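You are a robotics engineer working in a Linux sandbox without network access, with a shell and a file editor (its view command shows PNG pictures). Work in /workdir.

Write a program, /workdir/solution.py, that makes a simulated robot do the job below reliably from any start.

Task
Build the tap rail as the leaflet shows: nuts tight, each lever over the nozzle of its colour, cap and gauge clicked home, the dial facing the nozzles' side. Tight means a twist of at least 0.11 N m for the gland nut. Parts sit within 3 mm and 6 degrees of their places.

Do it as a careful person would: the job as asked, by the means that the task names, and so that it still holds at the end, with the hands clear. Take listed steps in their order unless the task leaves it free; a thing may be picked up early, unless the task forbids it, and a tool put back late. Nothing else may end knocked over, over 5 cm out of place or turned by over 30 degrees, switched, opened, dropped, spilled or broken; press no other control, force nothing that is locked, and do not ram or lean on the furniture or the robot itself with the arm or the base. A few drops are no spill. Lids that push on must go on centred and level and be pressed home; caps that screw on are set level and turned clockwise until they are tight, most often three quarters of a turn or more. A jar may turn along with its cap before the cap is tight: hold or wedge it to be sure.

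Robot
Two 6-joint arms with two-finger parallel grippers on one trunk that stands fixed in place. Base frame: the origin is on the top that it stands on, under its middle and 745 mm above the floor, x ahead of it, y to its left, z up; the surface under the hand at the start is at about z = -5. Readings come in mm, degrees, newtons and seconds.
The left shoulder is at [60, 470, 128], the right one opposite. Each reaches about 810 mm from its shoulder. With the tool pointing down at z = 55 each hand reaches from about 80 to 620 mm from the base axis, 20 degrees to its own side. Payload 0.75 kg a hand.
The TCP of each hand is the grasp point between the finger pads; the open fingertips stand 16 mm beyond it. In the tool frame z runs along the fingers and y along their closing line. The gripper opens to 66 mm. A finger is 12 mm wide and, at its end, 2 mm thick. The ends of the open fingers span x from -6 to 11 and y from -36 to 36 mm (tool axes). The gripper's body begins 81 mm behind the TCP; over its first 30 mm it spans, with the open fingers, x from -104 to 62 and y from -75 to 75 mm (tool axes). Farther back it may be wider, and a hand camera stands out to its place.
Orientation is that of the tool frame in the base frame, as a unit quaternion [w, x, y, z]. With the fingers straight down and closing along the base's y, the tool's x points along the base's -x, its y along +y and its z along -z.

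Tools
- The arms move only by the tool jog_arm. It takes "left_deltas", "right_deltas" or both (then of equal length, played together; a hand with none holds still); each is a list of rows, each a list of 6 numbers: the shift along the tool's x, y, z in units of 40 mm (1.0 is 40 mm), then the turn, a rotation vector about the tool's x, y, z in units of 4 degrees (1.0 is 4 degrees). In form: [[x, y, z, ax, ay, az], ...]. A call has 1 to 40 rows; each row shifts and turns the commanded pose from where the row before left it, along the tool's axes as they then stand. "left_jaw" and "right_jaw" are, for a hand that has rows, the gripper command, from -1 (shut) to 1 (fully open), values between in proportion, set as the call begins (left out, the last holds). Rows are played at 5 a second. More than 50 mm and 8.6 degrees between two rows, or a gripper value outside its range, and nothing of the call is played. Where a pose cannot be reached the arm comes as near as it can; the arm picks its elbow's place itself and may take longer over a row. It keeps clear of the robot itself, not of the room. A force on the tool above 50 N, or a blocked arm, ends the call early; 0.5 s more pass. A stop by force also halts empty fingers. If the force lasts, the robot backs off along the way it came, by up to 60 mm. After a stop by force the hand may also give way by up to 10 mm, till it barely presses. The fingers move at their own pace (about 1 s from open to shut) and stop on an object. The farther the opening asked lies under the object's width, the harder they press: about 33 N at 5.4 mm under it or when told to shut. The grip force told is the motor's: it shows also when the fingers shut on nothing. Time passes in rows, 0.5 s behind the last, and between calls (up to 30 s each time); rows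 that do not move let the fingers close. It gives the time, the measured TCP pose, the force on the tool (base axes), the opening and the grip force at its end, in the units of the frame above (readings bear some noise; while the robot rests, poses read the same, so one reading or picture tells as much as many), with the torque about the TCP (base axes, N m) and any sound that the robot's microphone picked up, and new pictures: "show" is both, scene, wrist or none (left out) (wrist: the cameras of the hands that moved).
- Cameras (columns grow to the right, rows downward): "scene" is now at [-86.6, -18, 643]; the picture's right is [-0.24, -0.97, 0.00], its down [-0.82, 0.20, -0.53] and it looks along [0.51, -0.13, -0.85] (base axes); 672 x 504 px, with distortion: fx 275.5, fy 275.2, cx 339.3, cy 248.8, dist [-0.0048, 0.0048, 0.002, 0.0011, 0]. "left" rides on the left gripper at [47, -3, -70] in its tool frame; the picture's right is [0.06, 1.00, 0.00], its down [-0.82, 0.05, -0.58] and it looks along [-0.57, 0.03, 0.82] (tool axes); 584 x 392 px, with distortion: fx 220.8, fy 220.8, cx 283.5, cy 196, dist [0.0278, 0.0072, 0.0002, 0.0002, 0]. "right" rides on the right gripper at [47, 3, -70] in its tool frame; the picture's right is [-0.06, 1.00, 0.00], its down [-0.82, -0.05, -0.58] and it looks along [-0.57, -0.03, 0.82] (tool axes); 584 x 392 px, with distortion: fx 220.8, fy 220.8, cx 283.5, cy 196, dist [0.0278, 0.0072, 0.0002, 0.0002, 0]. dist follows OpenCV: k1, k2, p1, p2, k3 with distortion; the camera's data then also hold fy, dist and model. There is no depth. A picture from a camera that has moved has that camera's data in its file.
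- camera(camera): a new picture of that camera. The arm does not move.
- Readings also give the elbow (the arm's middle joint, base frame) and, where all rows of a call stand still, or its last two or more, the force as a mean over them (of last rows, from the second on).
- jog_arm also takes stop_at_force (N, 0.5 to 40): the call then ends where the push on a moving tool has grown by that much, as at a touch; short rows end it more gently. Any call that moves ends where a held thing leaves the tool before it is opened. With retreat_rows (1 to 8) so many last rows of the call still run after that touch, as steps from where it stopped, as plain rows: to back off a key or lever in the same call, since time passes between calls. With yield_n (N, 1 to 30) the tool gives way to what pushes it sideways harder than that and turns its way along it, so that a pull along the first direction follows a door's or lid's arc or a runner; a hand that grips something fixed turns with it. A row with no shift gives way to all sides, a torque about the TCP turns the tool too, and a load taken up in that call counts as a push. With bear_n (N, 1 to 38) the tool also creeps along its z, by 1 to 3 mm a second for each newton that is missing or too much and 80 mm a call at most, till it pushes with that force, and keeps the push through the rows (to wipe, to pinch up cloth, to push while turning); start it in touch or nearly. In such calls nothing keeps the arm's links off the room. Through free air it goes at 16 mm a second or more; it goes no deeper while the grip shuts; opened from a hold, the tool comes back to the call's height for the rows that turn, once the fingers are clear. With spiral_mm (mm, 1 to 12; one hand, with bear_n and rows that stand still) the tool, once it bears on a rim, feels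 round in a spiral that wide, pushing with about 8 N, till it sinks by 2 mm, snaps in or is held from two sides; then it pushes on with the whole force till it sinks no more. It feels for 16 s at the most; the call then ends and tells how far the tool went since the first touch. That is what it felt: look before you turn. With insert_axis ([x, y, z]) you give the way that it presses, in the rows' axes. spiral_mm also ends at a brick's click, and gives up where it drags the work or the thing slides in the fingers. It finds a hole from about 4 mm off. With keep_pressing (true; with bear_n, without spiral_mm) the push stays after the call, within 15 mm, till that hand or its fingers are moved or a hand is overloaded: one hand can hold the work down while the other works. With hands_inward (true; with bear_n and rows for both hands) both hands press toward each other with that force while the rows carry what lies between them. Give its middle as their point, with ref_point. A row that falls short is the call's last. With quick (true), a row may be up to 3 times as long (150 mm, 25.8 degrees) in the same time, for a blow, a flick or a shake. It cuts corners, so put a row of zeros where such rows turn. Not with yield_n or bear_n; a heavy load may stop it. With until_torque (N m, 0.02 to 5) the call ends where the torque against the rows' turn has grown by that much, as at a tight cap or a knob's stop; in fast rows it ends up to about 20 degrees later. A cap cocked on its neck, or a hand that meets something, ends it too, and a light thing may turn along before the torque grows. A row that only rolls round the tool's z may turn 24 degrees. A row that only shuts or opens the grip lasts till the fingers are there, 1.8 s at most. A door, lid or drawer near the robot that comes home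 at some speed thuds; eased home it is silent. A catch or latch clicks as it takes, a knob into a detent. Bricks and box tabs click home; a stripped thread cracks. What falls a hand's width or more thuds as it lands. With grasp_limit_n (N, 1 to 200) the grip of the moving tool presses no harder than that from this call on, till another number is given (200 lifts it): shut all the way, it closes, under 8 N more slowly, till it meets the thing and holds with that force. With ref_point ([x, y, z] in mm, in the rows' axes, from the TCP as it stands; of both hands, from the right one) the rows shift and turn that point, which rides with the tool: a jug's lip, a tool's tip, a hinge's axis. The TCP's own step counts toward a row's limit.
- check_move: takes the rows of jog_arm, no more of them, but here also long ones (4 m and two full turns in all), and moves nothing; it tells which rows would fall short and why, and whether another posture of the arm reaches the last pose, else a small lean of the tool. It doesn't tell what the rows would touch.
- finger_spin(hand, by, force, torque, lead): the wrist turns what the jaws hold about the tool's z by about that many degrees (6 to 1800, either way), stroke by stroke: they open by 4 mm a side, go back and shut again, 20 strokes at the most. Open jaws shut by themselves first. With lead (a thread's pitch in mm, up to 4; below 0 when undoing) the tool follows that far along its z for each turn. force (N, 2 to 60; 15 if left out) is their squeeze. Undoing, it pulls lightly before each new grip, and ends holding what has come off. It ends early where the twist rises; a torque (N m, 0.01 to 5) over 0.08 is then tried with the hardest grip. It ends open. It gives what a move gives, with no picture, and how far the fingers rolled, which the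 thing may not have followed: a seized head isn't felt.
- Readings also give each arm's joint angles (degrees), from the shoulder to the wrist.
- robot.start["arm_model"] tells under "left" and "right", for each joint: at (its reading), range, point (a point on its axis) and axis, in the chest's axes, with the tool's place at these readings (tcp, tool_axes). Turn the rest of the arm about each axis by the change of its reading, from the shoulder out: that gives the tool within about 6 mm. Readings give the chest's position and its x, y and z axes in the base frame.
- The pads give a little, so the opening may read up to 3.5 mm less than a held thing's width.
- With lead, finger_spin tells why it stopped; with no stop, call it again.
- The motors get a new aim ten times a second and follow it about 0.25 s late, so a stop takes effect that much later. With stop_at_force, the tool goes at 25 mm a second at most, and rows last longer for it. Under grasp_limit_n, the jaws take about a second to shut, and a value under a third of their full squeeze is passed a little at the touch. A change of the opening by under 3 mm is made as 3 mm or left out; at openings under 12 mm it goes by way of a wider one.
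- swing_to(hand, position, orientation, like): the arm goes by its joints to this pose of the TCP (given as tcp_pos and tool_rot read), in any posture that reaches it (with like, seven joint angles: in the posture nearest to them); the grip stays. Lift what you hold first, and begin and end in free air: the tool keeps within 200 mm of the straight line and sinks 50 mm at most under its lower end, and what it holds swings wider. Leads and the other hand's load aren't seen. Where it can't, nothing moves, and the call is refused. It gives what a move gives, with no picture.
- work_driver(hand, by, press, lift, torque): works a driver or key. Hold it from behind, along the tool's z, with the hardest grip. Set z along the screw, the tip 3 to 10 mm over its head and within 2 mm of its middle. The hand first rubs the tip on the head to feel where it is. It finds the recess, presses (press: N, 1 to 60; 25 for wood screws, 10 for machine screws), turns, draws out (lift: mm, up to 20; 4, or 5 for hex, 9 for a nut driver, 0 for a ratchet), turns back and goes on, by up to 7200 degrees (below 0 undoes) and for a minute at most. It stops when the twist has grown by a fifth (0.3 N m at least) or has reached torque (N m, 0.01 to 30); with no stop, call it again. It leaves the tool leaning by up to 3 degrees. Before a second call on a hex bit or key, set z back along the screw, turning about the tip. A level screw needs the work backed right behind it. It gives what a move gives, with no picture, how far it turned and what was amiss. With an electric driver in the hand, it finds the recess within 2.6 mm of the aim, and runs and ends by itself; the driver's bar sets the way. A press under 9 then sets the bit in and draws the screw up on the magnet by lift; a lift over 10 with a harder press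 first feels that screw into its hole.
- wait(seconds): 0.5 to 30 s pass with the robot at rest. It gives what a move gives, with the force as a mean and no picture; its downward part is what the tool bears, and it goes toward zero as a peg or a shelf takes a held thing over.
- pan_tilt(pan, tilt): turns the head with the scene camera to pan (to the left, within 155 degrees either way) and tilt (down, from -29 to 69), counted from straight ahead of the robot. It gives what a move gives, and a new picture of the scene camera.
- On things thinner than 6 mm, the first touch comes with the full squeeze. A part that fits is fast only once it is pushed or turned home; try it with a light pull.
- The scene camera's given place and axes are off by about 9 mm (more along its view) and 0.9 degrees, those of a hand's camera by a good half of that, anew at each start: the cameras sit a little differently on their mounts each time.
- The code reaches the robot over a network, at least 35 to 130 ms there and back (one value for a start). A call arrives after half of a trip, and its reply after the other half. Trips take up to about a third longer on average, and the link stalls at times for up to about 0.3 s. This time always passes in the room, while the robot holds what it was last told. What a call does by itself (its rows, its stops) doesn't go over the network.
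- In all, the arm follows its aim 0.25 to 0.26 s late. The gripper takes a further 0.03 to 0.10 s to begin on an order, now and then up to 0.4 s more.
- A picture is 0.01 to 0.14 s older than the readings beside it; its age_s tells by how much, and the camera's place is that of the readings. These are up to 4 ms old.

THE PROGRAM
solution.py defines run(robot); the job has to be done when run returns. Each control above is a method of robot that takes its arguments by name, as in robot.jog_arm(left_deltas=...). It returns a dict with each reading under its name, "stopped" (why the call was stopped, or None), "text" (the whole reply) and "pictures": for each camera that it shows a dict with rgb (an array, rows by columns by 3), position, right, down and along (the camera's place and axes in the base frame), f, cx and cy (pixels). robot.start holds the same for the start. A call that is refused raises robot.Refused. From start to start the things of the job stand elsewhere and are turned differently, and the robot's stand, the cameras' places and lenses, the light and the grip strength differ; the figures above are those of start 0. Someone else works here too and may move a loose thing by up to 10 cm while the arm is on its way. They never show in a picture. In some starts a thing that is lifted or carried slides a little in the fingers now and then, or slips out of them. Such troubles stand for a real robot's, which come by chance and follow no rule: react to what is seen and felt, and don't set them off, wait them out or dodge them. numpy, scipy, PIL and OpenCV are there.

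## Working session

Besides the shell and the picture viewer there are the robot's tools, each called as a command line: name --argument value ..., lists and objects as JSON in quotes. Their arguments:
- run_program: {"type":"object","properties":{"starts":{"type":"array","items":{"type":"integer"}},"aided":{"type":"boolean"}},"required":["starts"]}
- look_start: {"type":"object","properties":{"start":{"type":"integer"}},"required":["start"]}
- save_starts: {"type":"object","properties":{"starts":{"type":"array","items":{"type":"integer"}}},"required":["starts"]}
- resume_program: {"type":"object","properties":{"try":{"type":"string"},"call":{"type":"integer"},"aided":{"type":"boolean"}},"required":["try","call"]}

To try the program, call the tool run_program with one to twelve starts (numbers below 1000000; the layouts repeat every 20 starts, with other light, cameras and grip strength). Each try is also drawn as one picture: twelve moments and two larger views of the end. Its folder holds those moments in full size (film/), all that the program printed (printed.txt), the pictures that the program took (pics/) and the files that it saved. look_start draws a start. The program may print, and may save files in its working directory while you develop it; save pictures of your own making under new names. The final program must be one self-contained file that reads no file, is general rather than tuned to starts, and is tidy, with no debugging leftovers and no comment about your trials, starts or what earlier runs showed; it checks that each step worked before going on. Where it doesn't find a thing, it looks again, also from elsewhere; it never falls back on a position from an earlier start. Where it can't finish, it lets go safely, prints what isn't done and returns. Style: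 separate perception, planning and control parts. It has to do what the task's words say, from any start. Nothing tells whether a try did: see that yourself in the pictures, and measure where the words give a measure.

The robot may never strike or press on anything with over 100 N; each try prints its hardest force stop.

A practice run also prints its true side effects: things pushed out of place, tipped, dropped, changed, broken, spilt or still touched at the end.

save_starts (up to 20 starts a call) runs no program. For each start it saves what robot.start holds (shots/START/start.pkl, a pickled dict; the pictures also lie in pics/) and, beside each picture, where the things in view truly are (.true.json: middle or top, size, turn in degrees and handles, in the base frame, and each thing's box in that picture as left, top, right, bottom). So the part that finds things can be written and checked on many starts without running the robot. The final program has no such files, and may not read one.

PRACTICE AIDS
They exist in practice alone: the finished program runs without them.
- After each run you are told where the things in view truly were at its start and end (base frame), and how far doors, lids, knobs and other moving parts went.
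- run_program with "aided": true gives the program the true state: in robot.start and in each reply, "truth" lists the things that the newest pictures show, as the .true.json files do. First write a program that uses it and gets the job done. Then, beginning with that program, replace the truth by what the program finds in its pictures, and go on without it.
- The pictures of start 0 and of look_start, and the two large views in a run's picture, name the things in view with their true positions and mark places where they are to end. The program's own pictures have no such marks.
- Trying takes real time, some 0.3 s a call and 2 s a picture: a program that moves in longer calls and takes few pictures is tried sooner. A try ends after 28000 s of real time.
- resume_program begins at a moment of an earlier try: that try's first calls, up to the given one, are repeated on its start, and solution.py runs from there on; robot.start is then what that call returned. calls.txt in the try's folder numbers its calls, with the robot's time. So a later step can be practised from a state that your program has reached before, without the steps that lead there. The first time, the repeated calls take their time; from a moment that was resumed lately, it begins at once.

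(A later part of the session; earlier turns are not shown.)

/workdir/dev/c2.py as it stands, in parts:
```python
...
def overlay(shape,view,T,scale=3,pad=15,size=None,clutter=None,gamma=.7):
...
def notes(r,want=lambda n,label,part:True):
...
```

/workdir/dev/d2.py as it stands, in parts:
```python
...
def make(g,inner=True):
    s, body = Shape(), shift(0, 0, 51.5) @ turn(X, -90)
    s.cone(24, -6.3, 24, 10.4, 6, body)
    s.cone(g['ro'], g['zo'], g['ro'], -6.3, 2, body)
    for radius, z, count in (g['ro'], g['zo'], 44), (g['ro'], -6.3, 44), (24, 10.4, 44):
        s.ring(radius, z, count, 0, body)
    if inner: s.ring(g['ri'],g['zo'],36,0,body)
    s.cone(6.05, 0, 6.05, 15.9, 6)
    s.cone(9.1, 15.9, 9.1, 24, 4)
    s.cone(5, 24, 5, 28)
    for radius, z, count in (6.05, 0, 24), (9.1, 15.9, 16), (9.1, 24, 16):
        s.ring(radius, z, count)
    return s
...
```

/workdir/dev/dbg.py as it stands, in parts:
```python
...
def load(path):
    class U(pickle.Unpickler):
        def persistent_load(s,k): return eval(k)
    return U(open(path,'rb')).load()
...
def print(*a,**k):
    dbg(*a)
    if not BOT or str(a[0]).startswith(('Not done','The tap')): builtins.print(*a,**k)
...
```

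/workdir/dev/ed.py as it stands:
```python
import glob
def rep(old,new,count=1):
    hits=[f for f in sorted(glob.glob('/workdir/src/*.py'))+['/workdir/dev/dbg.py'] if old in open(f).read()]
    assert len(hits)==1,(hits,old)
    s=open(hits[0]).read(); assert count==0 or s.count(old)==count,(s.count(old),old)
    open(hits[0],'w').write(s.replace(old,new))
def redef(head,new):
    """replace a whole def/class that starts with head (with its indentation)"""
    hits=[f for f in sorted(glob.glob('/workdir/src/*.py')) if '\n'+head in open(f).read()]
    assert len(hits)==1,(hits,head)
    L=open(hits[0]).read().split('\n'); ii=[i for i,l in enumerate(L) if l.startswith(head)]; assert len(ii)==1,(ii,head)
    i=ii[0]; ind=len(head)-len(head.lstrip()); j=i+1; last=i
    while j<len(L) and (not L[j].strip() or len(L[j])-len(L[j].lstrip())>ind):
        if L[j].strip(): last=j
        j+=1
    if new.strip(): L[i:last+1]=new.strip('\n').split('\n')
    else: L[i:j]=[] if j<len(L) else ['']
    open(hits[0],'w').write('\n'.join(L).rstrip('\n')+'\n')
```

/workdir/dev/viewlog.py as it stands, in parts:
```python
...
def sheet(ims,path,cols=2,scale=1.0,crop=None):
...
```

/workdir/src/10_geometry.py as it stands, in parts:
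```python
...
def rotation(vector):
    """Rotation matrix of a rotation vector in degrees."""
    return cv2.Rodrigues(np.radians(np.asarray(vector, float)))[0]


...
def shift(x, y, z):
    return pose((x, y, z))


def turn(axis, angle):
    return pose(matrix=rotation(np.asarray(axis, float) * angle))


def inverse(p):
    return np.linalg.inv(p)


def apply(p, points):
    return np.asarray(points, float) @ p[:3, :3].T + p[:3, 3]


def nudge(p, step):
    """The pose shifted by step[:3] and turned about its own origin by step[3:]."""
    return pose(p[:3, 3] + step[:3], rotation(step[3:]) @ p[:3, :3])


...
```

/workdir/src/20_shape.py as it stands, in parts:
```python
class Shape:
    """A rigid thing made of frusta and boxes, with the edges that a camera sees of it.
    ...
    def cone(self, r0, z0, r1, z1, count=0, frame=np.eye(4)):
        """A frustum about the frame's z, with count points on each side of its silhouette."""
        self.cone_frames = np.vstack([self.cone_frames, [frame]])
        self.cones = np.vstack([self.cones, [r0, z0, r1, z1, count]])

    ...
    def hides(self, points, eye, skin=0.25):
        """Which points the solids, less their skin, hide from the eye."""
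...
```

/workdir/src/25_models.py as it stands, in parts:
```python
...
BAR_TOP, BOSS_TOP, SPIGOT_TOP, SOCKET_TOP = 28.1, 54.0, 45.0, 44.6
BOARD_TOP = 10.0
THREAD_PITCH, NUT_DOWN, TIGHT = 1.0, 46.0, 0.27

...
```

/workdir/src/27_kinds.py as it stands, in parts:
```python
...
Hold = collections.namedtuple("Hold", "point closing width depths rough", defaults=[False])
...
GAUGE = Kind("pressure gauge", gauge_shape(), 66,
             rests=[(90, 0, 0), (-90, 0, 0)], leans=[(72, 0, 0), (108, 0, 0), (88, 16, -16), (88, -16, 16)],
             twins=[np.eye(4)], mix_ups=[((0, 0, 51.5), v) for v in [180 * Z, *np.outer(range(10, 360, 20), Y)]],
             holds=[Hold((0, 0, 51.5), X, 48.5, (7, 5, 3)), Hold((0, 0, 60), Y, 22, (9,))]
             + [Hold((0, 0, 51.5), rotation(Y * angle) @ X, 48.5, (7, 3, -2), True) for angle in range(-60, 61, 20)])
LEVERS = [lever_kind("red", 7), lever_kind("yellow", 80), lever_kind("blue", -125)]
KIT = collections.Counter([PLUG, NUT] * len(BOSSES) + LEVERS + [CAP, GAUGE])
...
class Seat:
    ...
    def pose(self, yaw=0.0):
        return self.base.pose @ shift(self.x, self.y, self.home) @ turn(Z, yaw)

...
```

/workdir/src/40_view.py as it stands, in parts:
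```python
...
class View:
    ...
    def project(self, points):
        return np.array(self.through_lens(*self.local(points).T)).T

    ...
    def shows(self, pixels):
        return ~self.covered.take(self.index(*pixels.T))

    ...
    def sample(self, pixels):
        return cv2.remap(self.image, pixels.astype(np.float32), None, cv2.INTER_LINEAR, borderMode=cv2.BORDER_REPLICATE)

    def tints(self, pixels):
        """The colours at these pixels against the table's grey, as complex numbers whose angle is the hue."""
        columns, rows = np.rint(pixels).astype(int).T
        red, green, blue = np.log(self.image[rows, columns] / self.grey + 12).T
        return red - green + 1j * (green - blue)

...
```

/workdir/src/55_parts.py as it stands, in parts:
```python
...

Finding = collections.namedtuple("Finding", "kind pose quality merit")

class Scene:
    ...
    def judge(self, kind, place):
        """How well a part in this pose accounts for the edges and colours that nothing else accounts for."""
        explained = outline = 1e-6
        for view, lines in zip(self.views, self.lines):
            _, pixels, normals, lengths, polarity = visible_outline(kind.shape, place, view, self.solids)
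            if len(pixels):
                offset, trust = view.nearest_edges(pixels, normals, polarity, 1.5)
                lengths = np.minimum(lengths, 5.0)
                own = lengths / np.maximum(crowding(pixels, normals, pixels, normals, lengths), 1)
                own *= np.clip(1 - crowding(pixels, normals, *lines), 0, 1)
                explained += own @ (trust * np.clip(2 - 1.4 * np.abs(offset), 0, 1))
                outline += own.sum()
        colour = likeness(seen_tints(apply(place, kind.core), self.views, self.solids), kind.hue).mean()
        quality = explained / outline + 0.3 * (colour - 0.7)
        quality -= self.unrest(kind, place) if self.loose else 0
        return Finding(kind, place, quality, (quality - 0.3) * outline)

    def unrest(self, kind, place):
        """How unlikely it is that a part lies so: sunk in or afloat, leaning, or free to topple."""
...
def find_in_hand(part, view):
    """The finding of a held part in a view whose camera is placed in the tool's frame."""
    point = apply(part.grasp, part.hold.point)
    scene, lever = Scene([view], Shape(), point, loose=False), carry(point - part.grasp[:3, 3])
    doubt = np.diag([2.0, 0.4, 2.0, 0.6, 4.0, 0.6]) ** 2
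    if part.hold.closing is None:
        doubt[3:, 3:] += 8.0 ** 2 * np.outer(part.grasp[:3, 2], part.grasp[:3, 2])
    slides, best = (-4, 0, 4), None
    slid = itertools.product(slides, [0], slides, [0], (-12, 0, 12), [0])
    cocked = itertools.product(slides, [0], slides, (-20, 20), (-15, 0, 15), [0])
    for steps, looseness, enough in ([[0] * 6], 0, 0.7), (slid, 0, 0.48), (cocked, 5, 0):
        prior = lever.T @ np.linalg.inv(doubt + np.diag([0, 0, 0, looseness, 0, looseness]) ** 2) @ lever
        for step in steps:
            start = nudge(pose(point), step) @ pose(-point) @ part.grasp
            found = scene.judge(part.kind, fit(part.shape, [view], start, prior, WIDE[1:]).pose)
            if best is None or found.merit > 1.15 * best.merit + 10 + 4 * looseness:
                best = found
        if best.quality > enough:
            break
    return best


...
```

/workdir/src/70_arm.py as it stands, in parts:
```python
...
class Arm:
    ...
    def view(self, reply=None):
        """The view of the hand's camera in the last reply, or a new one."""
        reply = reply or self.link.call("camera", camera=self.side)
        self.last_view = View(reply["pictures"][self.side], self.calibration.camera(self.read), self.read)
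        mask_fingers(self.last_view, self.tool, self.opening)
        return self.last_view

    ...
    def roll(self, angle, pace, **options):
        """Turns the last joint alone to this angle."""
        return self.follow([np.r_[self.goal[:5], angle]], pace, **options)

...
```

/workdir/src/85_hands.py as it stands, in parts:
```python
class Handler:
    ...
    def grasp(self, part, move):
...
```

View /workdir/v.png

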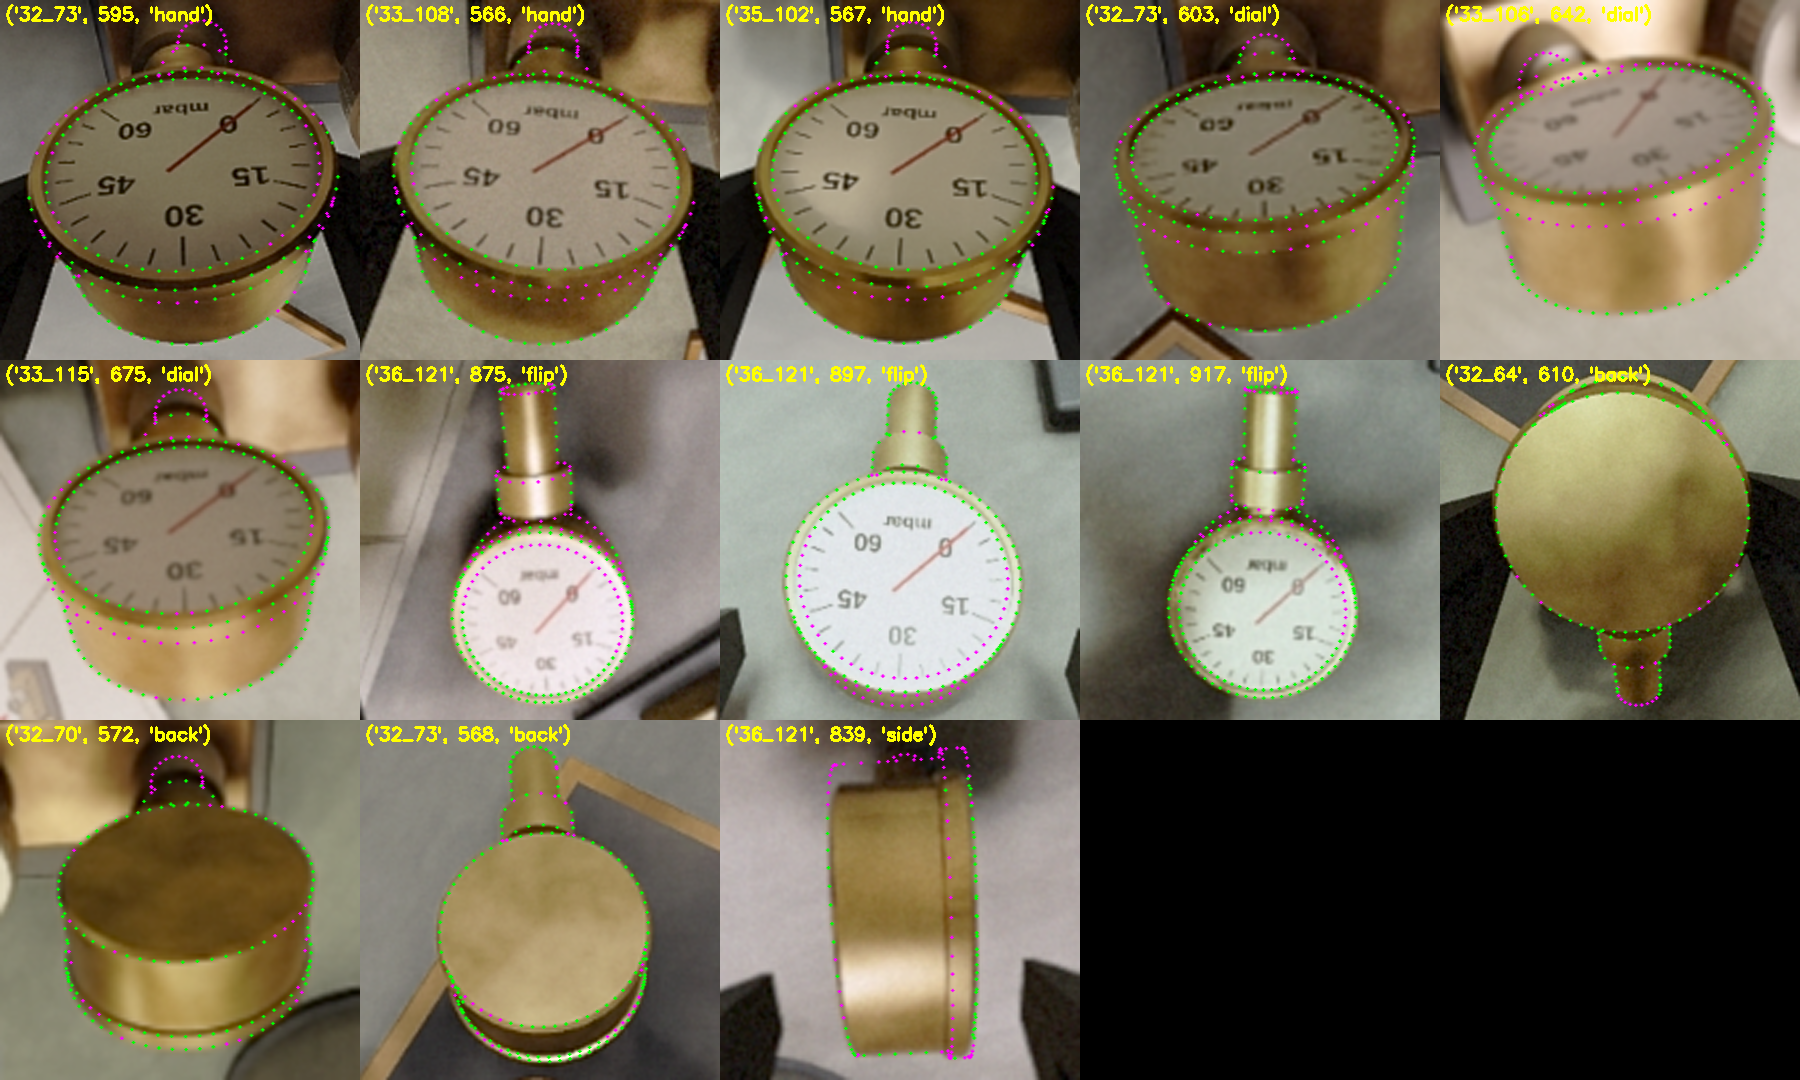

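```bash
cd /workdir/dev && cat > e1.py <<'E'
from ed import *
rep('''    s.cone(24, -6.3, 24, 10.4, 6, body)
    s.cone(25, -11.2, 25, -6.3, 2, body)
    for radius, z, count in (22.8, -11.2, 36), (25, -11.2, 44), (25, -6.3, 44), (24, 10.4, 44):
''','''    s.cone(24, -6.3, 24, 10.4, 6, body)
    s.cone(25.1, -9.8, 25.1, -6.3, 2, body)
    for radius, z, count in (22.4, -10, 44), (23.8, -11.3, 12), (25.2, -9.8, 36), (25.1, -6.3, 36), (24, 10.4, 44):
''')
rep('''    if part.hold.closing is None:
        doubt[3:, 3:] += 8.0 ** 2 * np.outer(part.grasp[:3, 2], part.grasp[:3, 2])
''','''    roll = part.grasp[:3, :3] @ (8 * Z if part.hold.closing is None else 3 * Y * (part.kind is GAUGE))
    doubt[3:, 3:] += np.outer(roll, roll)
''')
rep('''Finding = collections.namedtuple(''','''def dial_agreement(place, view, clutter):
    """How well the gauge's nearer face suits its pose, from -1 to 1: only the dial is pale and bears figures."""
    eye = apply(inverse(place), view.eye) - DIAL_HEIGHT * Z
    angles, face = np.radians(np.arange(0, 360, 4)), math.copysign(10.2, eye[1])
    circle = np.c_[np.cos(angles), 0 * angles, np.sin(angles)]
    points = apply(place, np.vstack([radius * circle for radius in (10, 12, 14)]) + (0, face, DIAL_HEIGHT))
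    pixels = view.project(points)
    if not view.shows(pixels).all() or clutter.hides(points, view.eye, skin=1.5).any():
        return 0.0
    light = np.log(view.sample(pixels.reshape(3, -1, 2))[..., 1] + 12)
    figures = np.std(light - (np.roll(light, 6, 1) + np.roll(light, -6, 1)) / 2)
    dial = np.clip(figures / 0.06 - 1, 0, 1) * np.clip(2.5 - 5 * abs(view.tints(pixels).mean()), 0, 1)
    frontal = np.clip(6 * (abs(eye[1]) - 10.2) / np.linalg.norm(eye) - 1, 0, 1)
    return frontal * (2 * dial - 1 if face < 0 else -dial)


Finding = collections.namedtuple(''')
rep('''        quality -= self.unrest(kind, place) if self.loose else 0
''','''        quality -= self.unrest(kind, place) if self.loose else 0
        if kind is GAUGE:
            quality += 0.18 * np.clip(sum(dial_agreement(place, view, self.solids) for view in self.views), -1, 1)
''')
rep('BOARD_TOP = 10.0\n','BOARD_TOP, DIAL_HEIGHT = 10.0, 51.5\n')
rep('s, body = Shape(), shift(0, 0, 51.5) @ turn(X, -90)','s, body = Shape(), shift(0, 0, DIAL_HEIGHT) @ turn(X, -90)')
rep('''             twins=[np.eye(4)], mix_ups=[((0, 0, 51.5), v) for v in [180 * Z, *np.outer(range(10, 360, 20), Y)]],
             holds=[Hold((0, 0, 51.5), X, 48.5, (7, 5, 3)), Hold((0, 0, 60), Y, 22, (9,))]
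             + [Hold((0, 0, 51.5), rotation(Y * angle) @ X, 48.5, (7, 3, -2), True) for angle in range(-60, 61, 20)])
''','''             twins=[np.eye(4)], mix_ups=[(DIAL_HEIGHT * Z, v) for v in [180 * Z, *np.outer(range(10, 360, 20), Y)]],
             holds=[Hold(DIAL_HEIGHT * Z, X, 48.5, (7, 5, 3)), Hold((0, 0, 60), Y, 22, (9,))]
             + [Hold(DIAL_HEIGHT * Z, rotation(Y * angle) @ X, 48.5, (7, 3, -2), True) for angle in range(-60, 61, 20)])
''')
E
PYTHONPATH=. python3 e1.py; grep -n "51\.5" ../src/*.py; cat > d6.py <<'E'
from d2 import *
# in-hand repeatability of the stem's tip, dial side and back side
rng=np.random.default_rng(1); ims=[]
sets={'33_106':(598,600),'33_115':(645,647),'35_103':(684,685),'36_121':(696,698,705,830,674,676),'35_101':None,'35_107':None,'32_64':None,'33_108':None}
for r,ns in sets.items():
  NN=list(notes(r,lambda n,l,p:p and l=='in hand' and 'gauge' in p.kind.name and (ns is None or n in ns)))
  for N in (NN if ns else NN[3:5]):
    p=N.part; p.kind=GAUGE; p.shape=GAUGE.shape; out=[]
    for k in range(6):
        pt=apply(N.pose,(0,0,51.5)); p.grasp=nudge(pose(pt),rng.normal(size=6)*[1.5,.2,1.5,1.5,2.5,.3])@pose(-pt)@N.pose
        f=find_in_hand(p,N.view); out.append(np.r_[apply(inverse(N.pose),f.pose[:3,3]),f.quality])
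    out=np.array(out); print(r,N.n,'dial' if apply(inverse(N.pose),N.view.eye)[1]<0 else 'back',out.mean(0),out.std(0))
    ims.append((f'{r} {N.n}',overlay(p.shape,N.view,f.pose,size=300,pad=8)))
sheet(ims[:24],'/workdir/v.png',6)
E
time python d6.py
```

```text
../src/25_models.py:11:BOARD_TOP, DIAL_HEIGHT = 10.0, 51.5
33_106 598 dial [-0.22 -2.4   1.05  0.79] [0.01 0.02 0.01 0.  ]
33_106 600 dial [-0.09 -3.02  0.93  0.81] [0.01 0.02 0.01 0.  ]
33_115 645 dial [ 0.1  -2.27  0.94  0.81] [0.   0.01 0.01 0.  ]
33_115 647 dial [ 0.01 -1.83  0.95  0.78] [0.15 0.75 0.13 0.04]
35_103 684 dial [-0.34 -2.58  0.62  0.87] [0.01 0.01 0.01 0.  ]
35_103 685 dial [-0.27 -2.66  0.66  0.86] [0.02 0.01 0.02 0.  ]
36_121 674 back [ 0.02 -0.07  0.07  0.8 ] [0.01 0.02 0.03 0.01]
36_121 676 back [ 0.01 -0.15 -0.12  0.84] [0.01 0.24 0.1  0.01]
36_121 696 dial [ 1.15 -2.85  0.97  0.83] [0.01 0.01 0.01 0.  ]
36_121 698 dial [ 1.17 -2.19  1.11  0.78] [0.01 0.01 0.02 0.  ]
36_121 705 dial [ 0.77 -2.17  1.21  0.73] [0.91 0.04 0.02 0.02]
36_121 830 dial [ 2.2  -2.79  1.06  0.79] [0.45 0.92 0.17 0.02]
35_101 583 dial [0.05 0.19 0.08 0.91] [0.01 0.   0.   0.  ]
35_101 584 dial [-0.    0.43 -0.    0.85] [0.02 0.42 0.07 0.06]
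35_107 617 back [0.   0.53 0.25 0.92] [0.03 0.69 0.44 0.04]
35_107 618 back [ 0.01 -0.57 -0.32  0.88] [0.02 0.66 0.44 0.04]
32_64 639 back [-0.   -0.12  0.15  0.56] [0.05 0.38 0.04 0.01]
32_64 654 back [-0.02  0.84 -0.15  0.77] [0.01 0.12 0.04 0.01]
33_108 566 dial [ 0.18 -2.93  0.88  0.71] [1.13 0.02 0.03 0.02]
real	0m8.172s
user	0m8.061s
sys	0m0.151s
```

View /workdir/v.png

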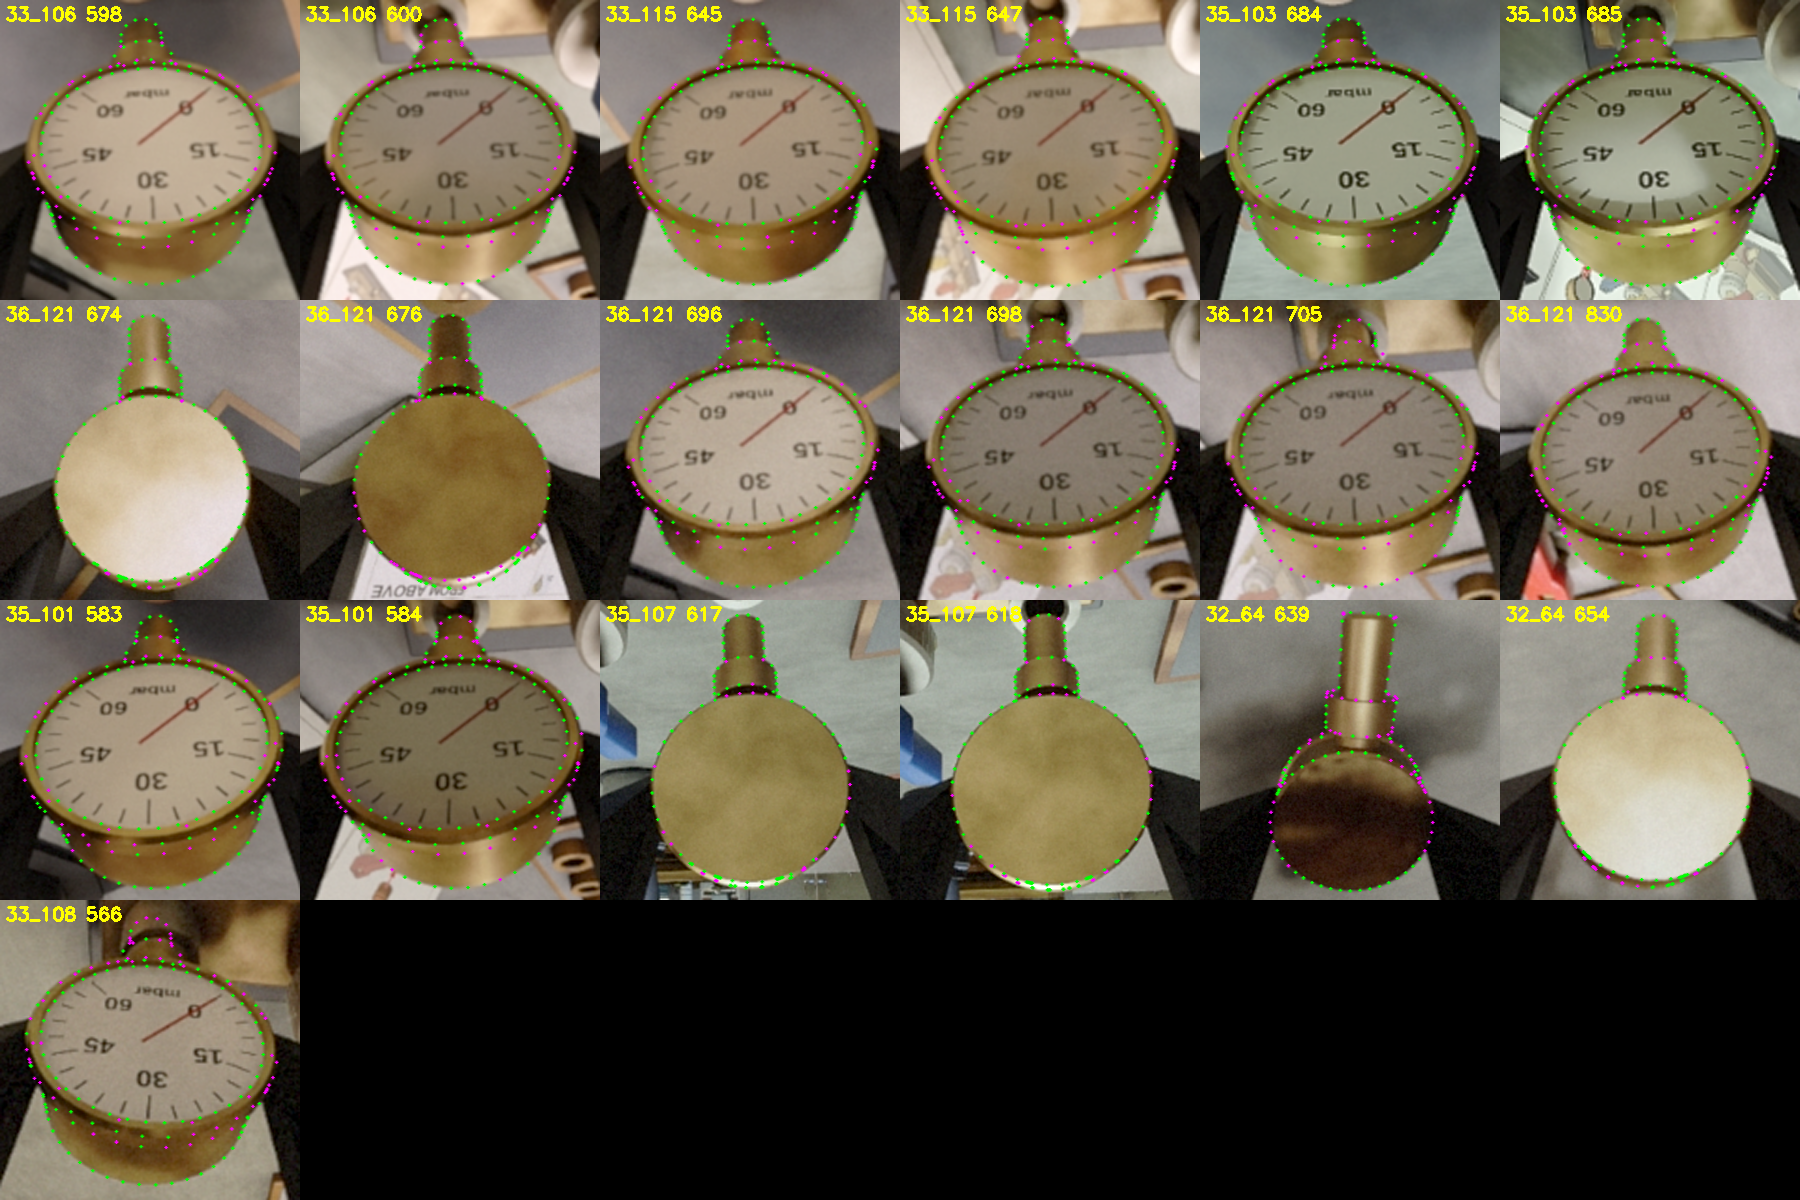

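```bash
cd /workdir/dev && cat ../src/30_linkage.py | sed -n 1,75p
```

```text
# ----------------------------------------------------------------------------
# The robot: its joints, and the outline and bulk of its hands.
# ----------------------------------------------------------------------------

DOWN = np.diag([-1.0, 1.0, -1.0])
FULL_OPENING = 66.0
FINGERTIP = 17.5
PAD_X = 3.0
HAND_EYE, HAND_GAZE = np.array([47.0, 0, -70]), unit([-0.57, 0, 0.82])


class Linkage:
    """One arm's waist, shoulder, elbow, forearm roll, wrist pitch and wrist roll."""

    LINKS = [(0, 0, 0), (0, 0, 0), (60, 0, 300), (0, 0, 0), (0, 0, 300), (0, 0, 0)]
    AXES = [Z, Y, Y, Z, Y, Z]
    HAND = 199.7
    LOW = np.array([-150, -70, 32, -120, 14, -168])
    HIGH = np.array([150, 64, 168, 120, 120, 168])

    def __init__(self, side):
        self.sign = 1 if side == "right" else -1
        self.shoulder = np.array([60.0, -470.0 * self.sign, 128.0])

    def frames(self, joints):
        frame, result = pose(self.shoulder), []
        for link, axis, angle in zip(self.LINKS, self.AXES, joints):
            frame = frame @ pose(link, rotation(axis * angle))
            result.append(frame)
        return result

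    def tool(self, joints):
        return self.frames(joints)[-1] @ shift(0, 0, self.HAND)

    def joints(self, tools, stretch=598.5):
        """The joint angles, elbow up, that bring the tool to each pose, or as near as the wrist may stretch."""
        wrist = tools[..., :3, 3] - self.HAND * tools[..., :3, 2] - self.shoulder
        x, y, z = np.moveaxis(wrist, -1, 0)
        upper, lower, crank = math.hypot(60, 300), 300.0, math.atan2(60, 300)
        span = np.minimum(np.linalg.norm(wrist, axis=-1), min(stretch, upper + lower))
        inner = np.arccos(np.clip((upper ** 2 + span ** 2 - lower ** 2) / (2 * upper * span), -1, 1))
        outer = np.arccos(np.clip((span ** 2 - upper ** 2 - lower ** 2) / (2 * upper * lower), -1, 1))
        waist, shoulder, elbow = np.arctan2(y, x), np.arctan2(np.hypot(x, y), z) - inner - crank, outer + crank
        rows = np.moveaxis(tools[..., :3, :3], (-2, -1), (0, 1))
        outward, across = (np.cos(a) * rows[0] + np.sin(a) * rows[1] for a in (waist, waist + np.pi / 2))
        under, along = (np.cos(a) * outward - np.sin(a) * rows[2]
                        for a in (shoulder + elbow, shoulder + elbow - np.pi / 2))
        hand = np.arctan2(across[2], under[2]), np.arccos(along[2].clip(-1, 1)), np.arctan2(along[1], -along[0])
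        return np.degrees(np.stack([waist, shoulder, elbow, *hand], -1))

    def margin(self, joints):
        """How many degrees the joints are inside the range that is used."""
        return np.minimum(joints - self.LOW, self.HIGH - joints).min(-1)

    def jacobian(self, joints):
        """The tool's shift (mm) and turn (degrees) for each degree of each joint."""
        frames = self.frames(joints)
        axes = np.array([frame[:3, :3] @ axis for frame, axis in zip(frames, self.AXES)])
        levers = apply(frames[-1], (0, 0, self.HAND)) - np.array(frames)[:, :3, 3]
        return np.c_[np.radians(np.cross(axes, levers)), axes].T

    def sag(self, joints):
        """The moment of the arm's weight on each joint, as a share of that at full stretch."""
        pitch = np.radians([joints[1], joints[1] + joints[2]])
        frames = self.frames(joints)
        hand = frames[-1][:3, 2]
        forward = hand @ rotation(Z * joints[0])[:, 0]
        elbow = 0.85 * np.sin(pitch[1]) + 0.15 * forward
        return np.array([0, 0.6 * np.sin(pitch[0] + 0.18) + 0.4 * elbow, elbow, 0,
                         np.cross(hand, -Z) @ frames[4][:3, 1], 0])


def finger_corners(opening, side):
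```

```bash
cd /workdir/dev && cat ../src/70_arm.py
```

```text
# ----------------------------------------------------------------------------
# Control: the arms, with their soft and sticky joints.
# ----------------------------------------------------------------------------

class Setback(Exception):
    """A step didn't go as planned; looking again and another attempt may mend it."""


class Strayed(Setback):
    """The rail or a board isn't where it was."""


class NoWay(Setback):
    """The arm can't get to a pose from where it is."""


class Hopeless(Setback):
    """Trying again at once won't help."""


class Link:
    """The robot, the last readings that it gave, and whether it has heard a click."""

    def __init__(self, robot):
        self.robot, self.reading, self.clicked = robot, robot.start, False

    def call(self, control, **arguments):
        try:
            reply = getattr(self.robot, control)(**arguments)
        except self.robot.Refused as refusal:
            raise Setback(f"{control} was refused: {refusal}") from refusal
        if "left_tcp_pos" in reply:
            self.reading = reply
        self.clicked |= any(sound in str(reply.get("heard")) for sound in ("snap", "click"))
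        return reply


class Arm:
    """Moves one arm to true joint angles by aiming past them as far as weight and friction need."""

    STIFFNESS = np.array([0.75, 4.4, 3.9, 0.18, 0.65, 0.18])
    BRISK, STEADY = 40.0, 16.0

    def __init__(self, link, side):
        self.link, self.side, self.linkage = link, side, Linkage(side)
        camera = stated_camera_pose(link.robot.start["pictures"][side])
        self.calibration = Calibration(self.linkage, inverse(self.stated_tool) @ camera)
        self.aim, self.rows_played, self.load, self.last_view = self.read, math.inf, None, None
        self._forget_command()

    def _forget_command(self):
        self.goal = self.urged = self.joints
        self.way, self.trim, self.push = np.zeros((3, 6))

    def _reading(self, name):
        return self.link.reading[f"{self.side}_{name}"]

    @property
    def stated_tool(self):
        return pose(self._reading("tcp_pos"), Rotation.from_quat(np.roll(self._reading("tool_rot"), -1)).as_matrix())

    @property
    def read(self):
        return self.linkage.joints(self.stated_tool, np.inf)

    @property
    def joints(self):
        return self.calibration.true(self.read)

    @property
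    def tool(self):
        return self.linkage.tool(self.joints)

    @property
    def opening(self):
        return float(self._reading("gripper_width"))

    @property
    def force(self):
        return np.array(self._reading("ft_force"), float)

    @property
    def twist(self):
        """The torque against a clockwise turn, seen from above."""
        return float(self._reading("wrist_torque")[2])

    def view(self, reply=None):
        """The view of the hand's camera in the last reply, or a new one."""
        reply = reply or self.link.call("camera", camera=self.side)
        self.last_view = View(reply["pictures"][self.side], self.calibration.camera(self.read), self.read)
        mask_fingers(self.last_view, self.tool, self.opening)
        return self.last_view

    def take_over(self):
        """Commands the pose that the arm has, so that the command, from which all rows count, is known."""
        self._forget_command()
        aim, flip = self._aim_for(self.goal, self.push), self.linkage.sign
        tool, like = self.linkage.tool(aim), np.insert(aim * [flip, 1, 1, flip, 1, flip], 2, 0)
        quaternion = np.roll(Rotation.from_matrix(tool[:3, :3]).as_quat(), 1)
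        self.link.call("swing_to", hand=self.side, position=tool[:3, 3].tolist(),
                       orientation=quaternion.tolist(), like=like.tolist())
        self.aim, self.rows_played = aim, 0

    def _aim_for(self, joints, push):
        sag = self.linkage.sag(joints)
        droop = np.array([0, -1.75 * sag[1], -0.52, 0, 0, 0])
        friction = np.array([0.11, 0.22 + abs(sag[1]), 0.42, 0.13, 0.2, 0.17])
        torque = self.linkage.jacobian(joints).T @ np.r_[np.degrees(push[:3]) / 1000, push[3:]]
        urged = joints + self.trim + torque / self.STIFFNESS
        self.goal, self.urged, self.way = joints, urged, np.clip(self.way + (urged - self.urged) / 0.15, -1, 1)
        return self.calibration.read(urged) + droop + friction * self.way

    def _rows_to(self, aim):
        step = inverse(self.linkage.tool(self.aim)) @ self.linkage.tool(aim)
        row = np.r_[step[:3, 3] / 40, rotation_vector(step) / 4].round(7)
        if np.linalg.norm(row[:3]) > 1.2 or np.linalg.norm(row[3:]) > (2.1 if row[:5].any() else 5.9):
            return self._rows_to((self.aim + aim) / 2) + self._rows_to(aim)
        self.aim = aim
        return [row.tolist()]

    def _play(self, rows, opening=None, **options):
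        if opening is not None:
            options[f"{self.side}_jaw"] = float(np.clip(2 * opening / FULL_OPENING - 1, -1, 1))
        self.rows_played += len(rows)
        for first in range(0, len(rows), 40):
            before = self.read
            reply = self.link.call("jog_arm", **{f"{self.side}_deltas": rows[first:first + 40]}, **options)
            if reply["stopped"] or "out of reach" in reply["text"]:
                # A stop leaves the command where the arm then was, before it sagged.
                self.aim, self.rows_played = self.read, math.inf
                self._forget_command()
                if not reply["stopped"]:
                    raise NoWay(f"a pose is out of the {self.side} arm's reach")
                if "torque grew" not in reply["stopped"]:
                    raise Setback(reply["stopped"])
                self.aim[:5] = before[:5]
                break
        return reply

    def follow(self, path, pace=BRISK, push=np.zeros(6), rest=0, **options):
        """Goes through these joint angles at up to pace mm a row, while its push (N, N m) changes to push."""
        path = np.vstack([self.goal, path])
        tools = [self.linkage.tool(joints) for joints in path]
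        shifts, turns = np.linalg.norm([difference(b, a).reshape(2, 3) for a, b in zip(tools, tools[1:])], axis=2).T
        lengths = np.maximum(shifts, 5 * np.maximum(turns, np.abs(np.diff(path[:, 5]))))
        marks = np.r_[0, np.cumsum(lengths + 1e-6)]
        effort = max(marks[-1], np.linalg.norm((push - self.push) * [1, 1, 1, 50, 50, 50]))
        for count in itertools.count(1):
            speeds = np.minimum(np.minimum(np.arange(count), np.arange(count)[::-1]) + 1, 3) * pace / 3
            if speeds.sum() >= effort:
                break
        rows = []
        for share in np.cumsum(speeds) / speeds.sum():
            joints = np.array([np.interp(share * marks[-1], marks, column) for column in path.T])
            rows += self._rows_to(self._aim_for(joints, self.push + share * (push - self.push)))
        self.push = push
        return self._play(rows + [[0.0] * 6] * rest, **options)

    def slide(self, tool, pace=STEADY, **options):
        """Takes the tool to this pose in a straight line."""
        return self.follow(straight_path(self.linkage, self.goal, tool), pace, **options)

    def roll(self, angle, pace, **options):
        """Turns the last joint alone to this angle."""
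        return self.follow([np.r_[self.goal[:5], angle]], pace, **options)

    def error(self, point):
        """The shift and turn by which a point of the tool falls short of its goal."""
        return difference(self.linkage.tool(self.goal) @ pose(point), self.tool @ pose(point))

    def correct(self, point, height=False):
        """Lets the next move make up for a point's error: sideways by the wrist, which sticks least."""
        slope = carry(self.tool[:3, :3] @ point) @ self.linkage.jacobian(self.goal)
        rows, joints = ([0, 1, 2, 5], [1, 3, 4, 5]) if height else ([0, 1, 5], [3, 4, 5])
        step = np.linalg.pinv(slope[np.ix_(rows, joints)], 0.02) @ self.error(point)[rows].clip(-4, 4)
        self.trim[joints] = np.clip(self.trim[joints] + 0.7 * step, -2.5, 2.5)

    def steer(self, point, tolerance):
        """Works a point of the tool up to its goal."""
        for _ in range(3):
            error = self.error(point)
            if np.linalg.norm(error[:2]) < tolerance and error[2] > -1.6:
                break
            self.correct(point, height=error[2] < -1.6)
            self.follow([self.goal])

    def relax(self):
        """Aims at the posture that the arm has, so that it presses on nothing."""
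        self._forget_command()
        return self.follow([self.goal])

    def grip(self, opening, **options):
        rows = 2 + math.ceil(abs(self.opening - opening) / 16)
        return self._play([[0.0] * 6] * rows, opening, **options)
```

```bash
cd /workdir/dev && python - <<'E'
import pickle
s=pickle.load(open('../shots/0/start.pkl','rb'))
m=s['arm_model']['right']
print({k:(v if k!='joints' else [(j['at'],j['range']) for j in v]) for k,v in m.items()} if isinstance(m,dict) else m)
E
grep -h "out of reach\|limit" ../runs/036_*/log.txt | cut -c1-260 | head -5
```

```text
{'at': [40.33, 5.8, 0.0, 79.7, -0.02, 95.47, 40.04], 'range': [[-175.0, 175.0], [-104.0, 70.0], [0.0, 0.0], [2.0, 178.0], [-175.0, 175.0], [-105.0, 126.0], [-175.0, 175.0]], 'point': [[60.0, -470.0, -48.0], [60.0, -470.0, 0.0], [60.0, -470.0, 0.0], [128.3, -412.0, 292.5], [280.3, -283.0, 308.2], [356.3, -218.5, 316.0], [354.9, -219.7, 211.3]], 'axis': [[0.0, 0.0, 1.0], [-0.6472, 0.7623, 0.0], [0.0, 0.0, 0.0], [-0.6472, 0.7623, 0.0], [0.76, 0.6452, 0.0785], [-0.6472, 0.7623, -0.0004], [-0.0127, -0.0112, -0.9999]], 'slides': [False, False, False, False, False, False, False], 'tcp': [353.8, -220.7, 116.3], 'tool_axes': [[-0.9999, -0.0042, 0.0119], [-0.0044, 0.9999, -0.0112], [-0.0119, -0.0112, -0.9999]]}
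136   ! jog_arm left hand out of reach, approached as far as the arm can: row 11 (row 11: joint 5 at its end (1 is at the shoulder); short by 7.0 mm and 3.0 degrees)
138   ! jog_arm left hand out of reach, approached as far as the arm can: row 2 (row 2: joint 5 at its end (1 is at the shoulder); short by 10.0 mm and 0.0 degrees)
140   ! jog_arm left hand out of reach, approached as far as the arm can: row 2 (row 2: joint 5 at its end (1 is at the shoulder); short by 9.0 mm and 0.0 degrees)
142   ! jog_arm left hand out of reach, approached as far as the arm can: row 2 (row 2: joint 5 at its end (1 is at the shoulder); short by 9.0 mm and 0.0 degrees)
186   ! jog_arm left hand out of reach, approached as far as the arm can: row 24 (row 24: joint 5 at its end (1 is at the shoulder); short by 11.0 mm and 5.0 degrees)
```

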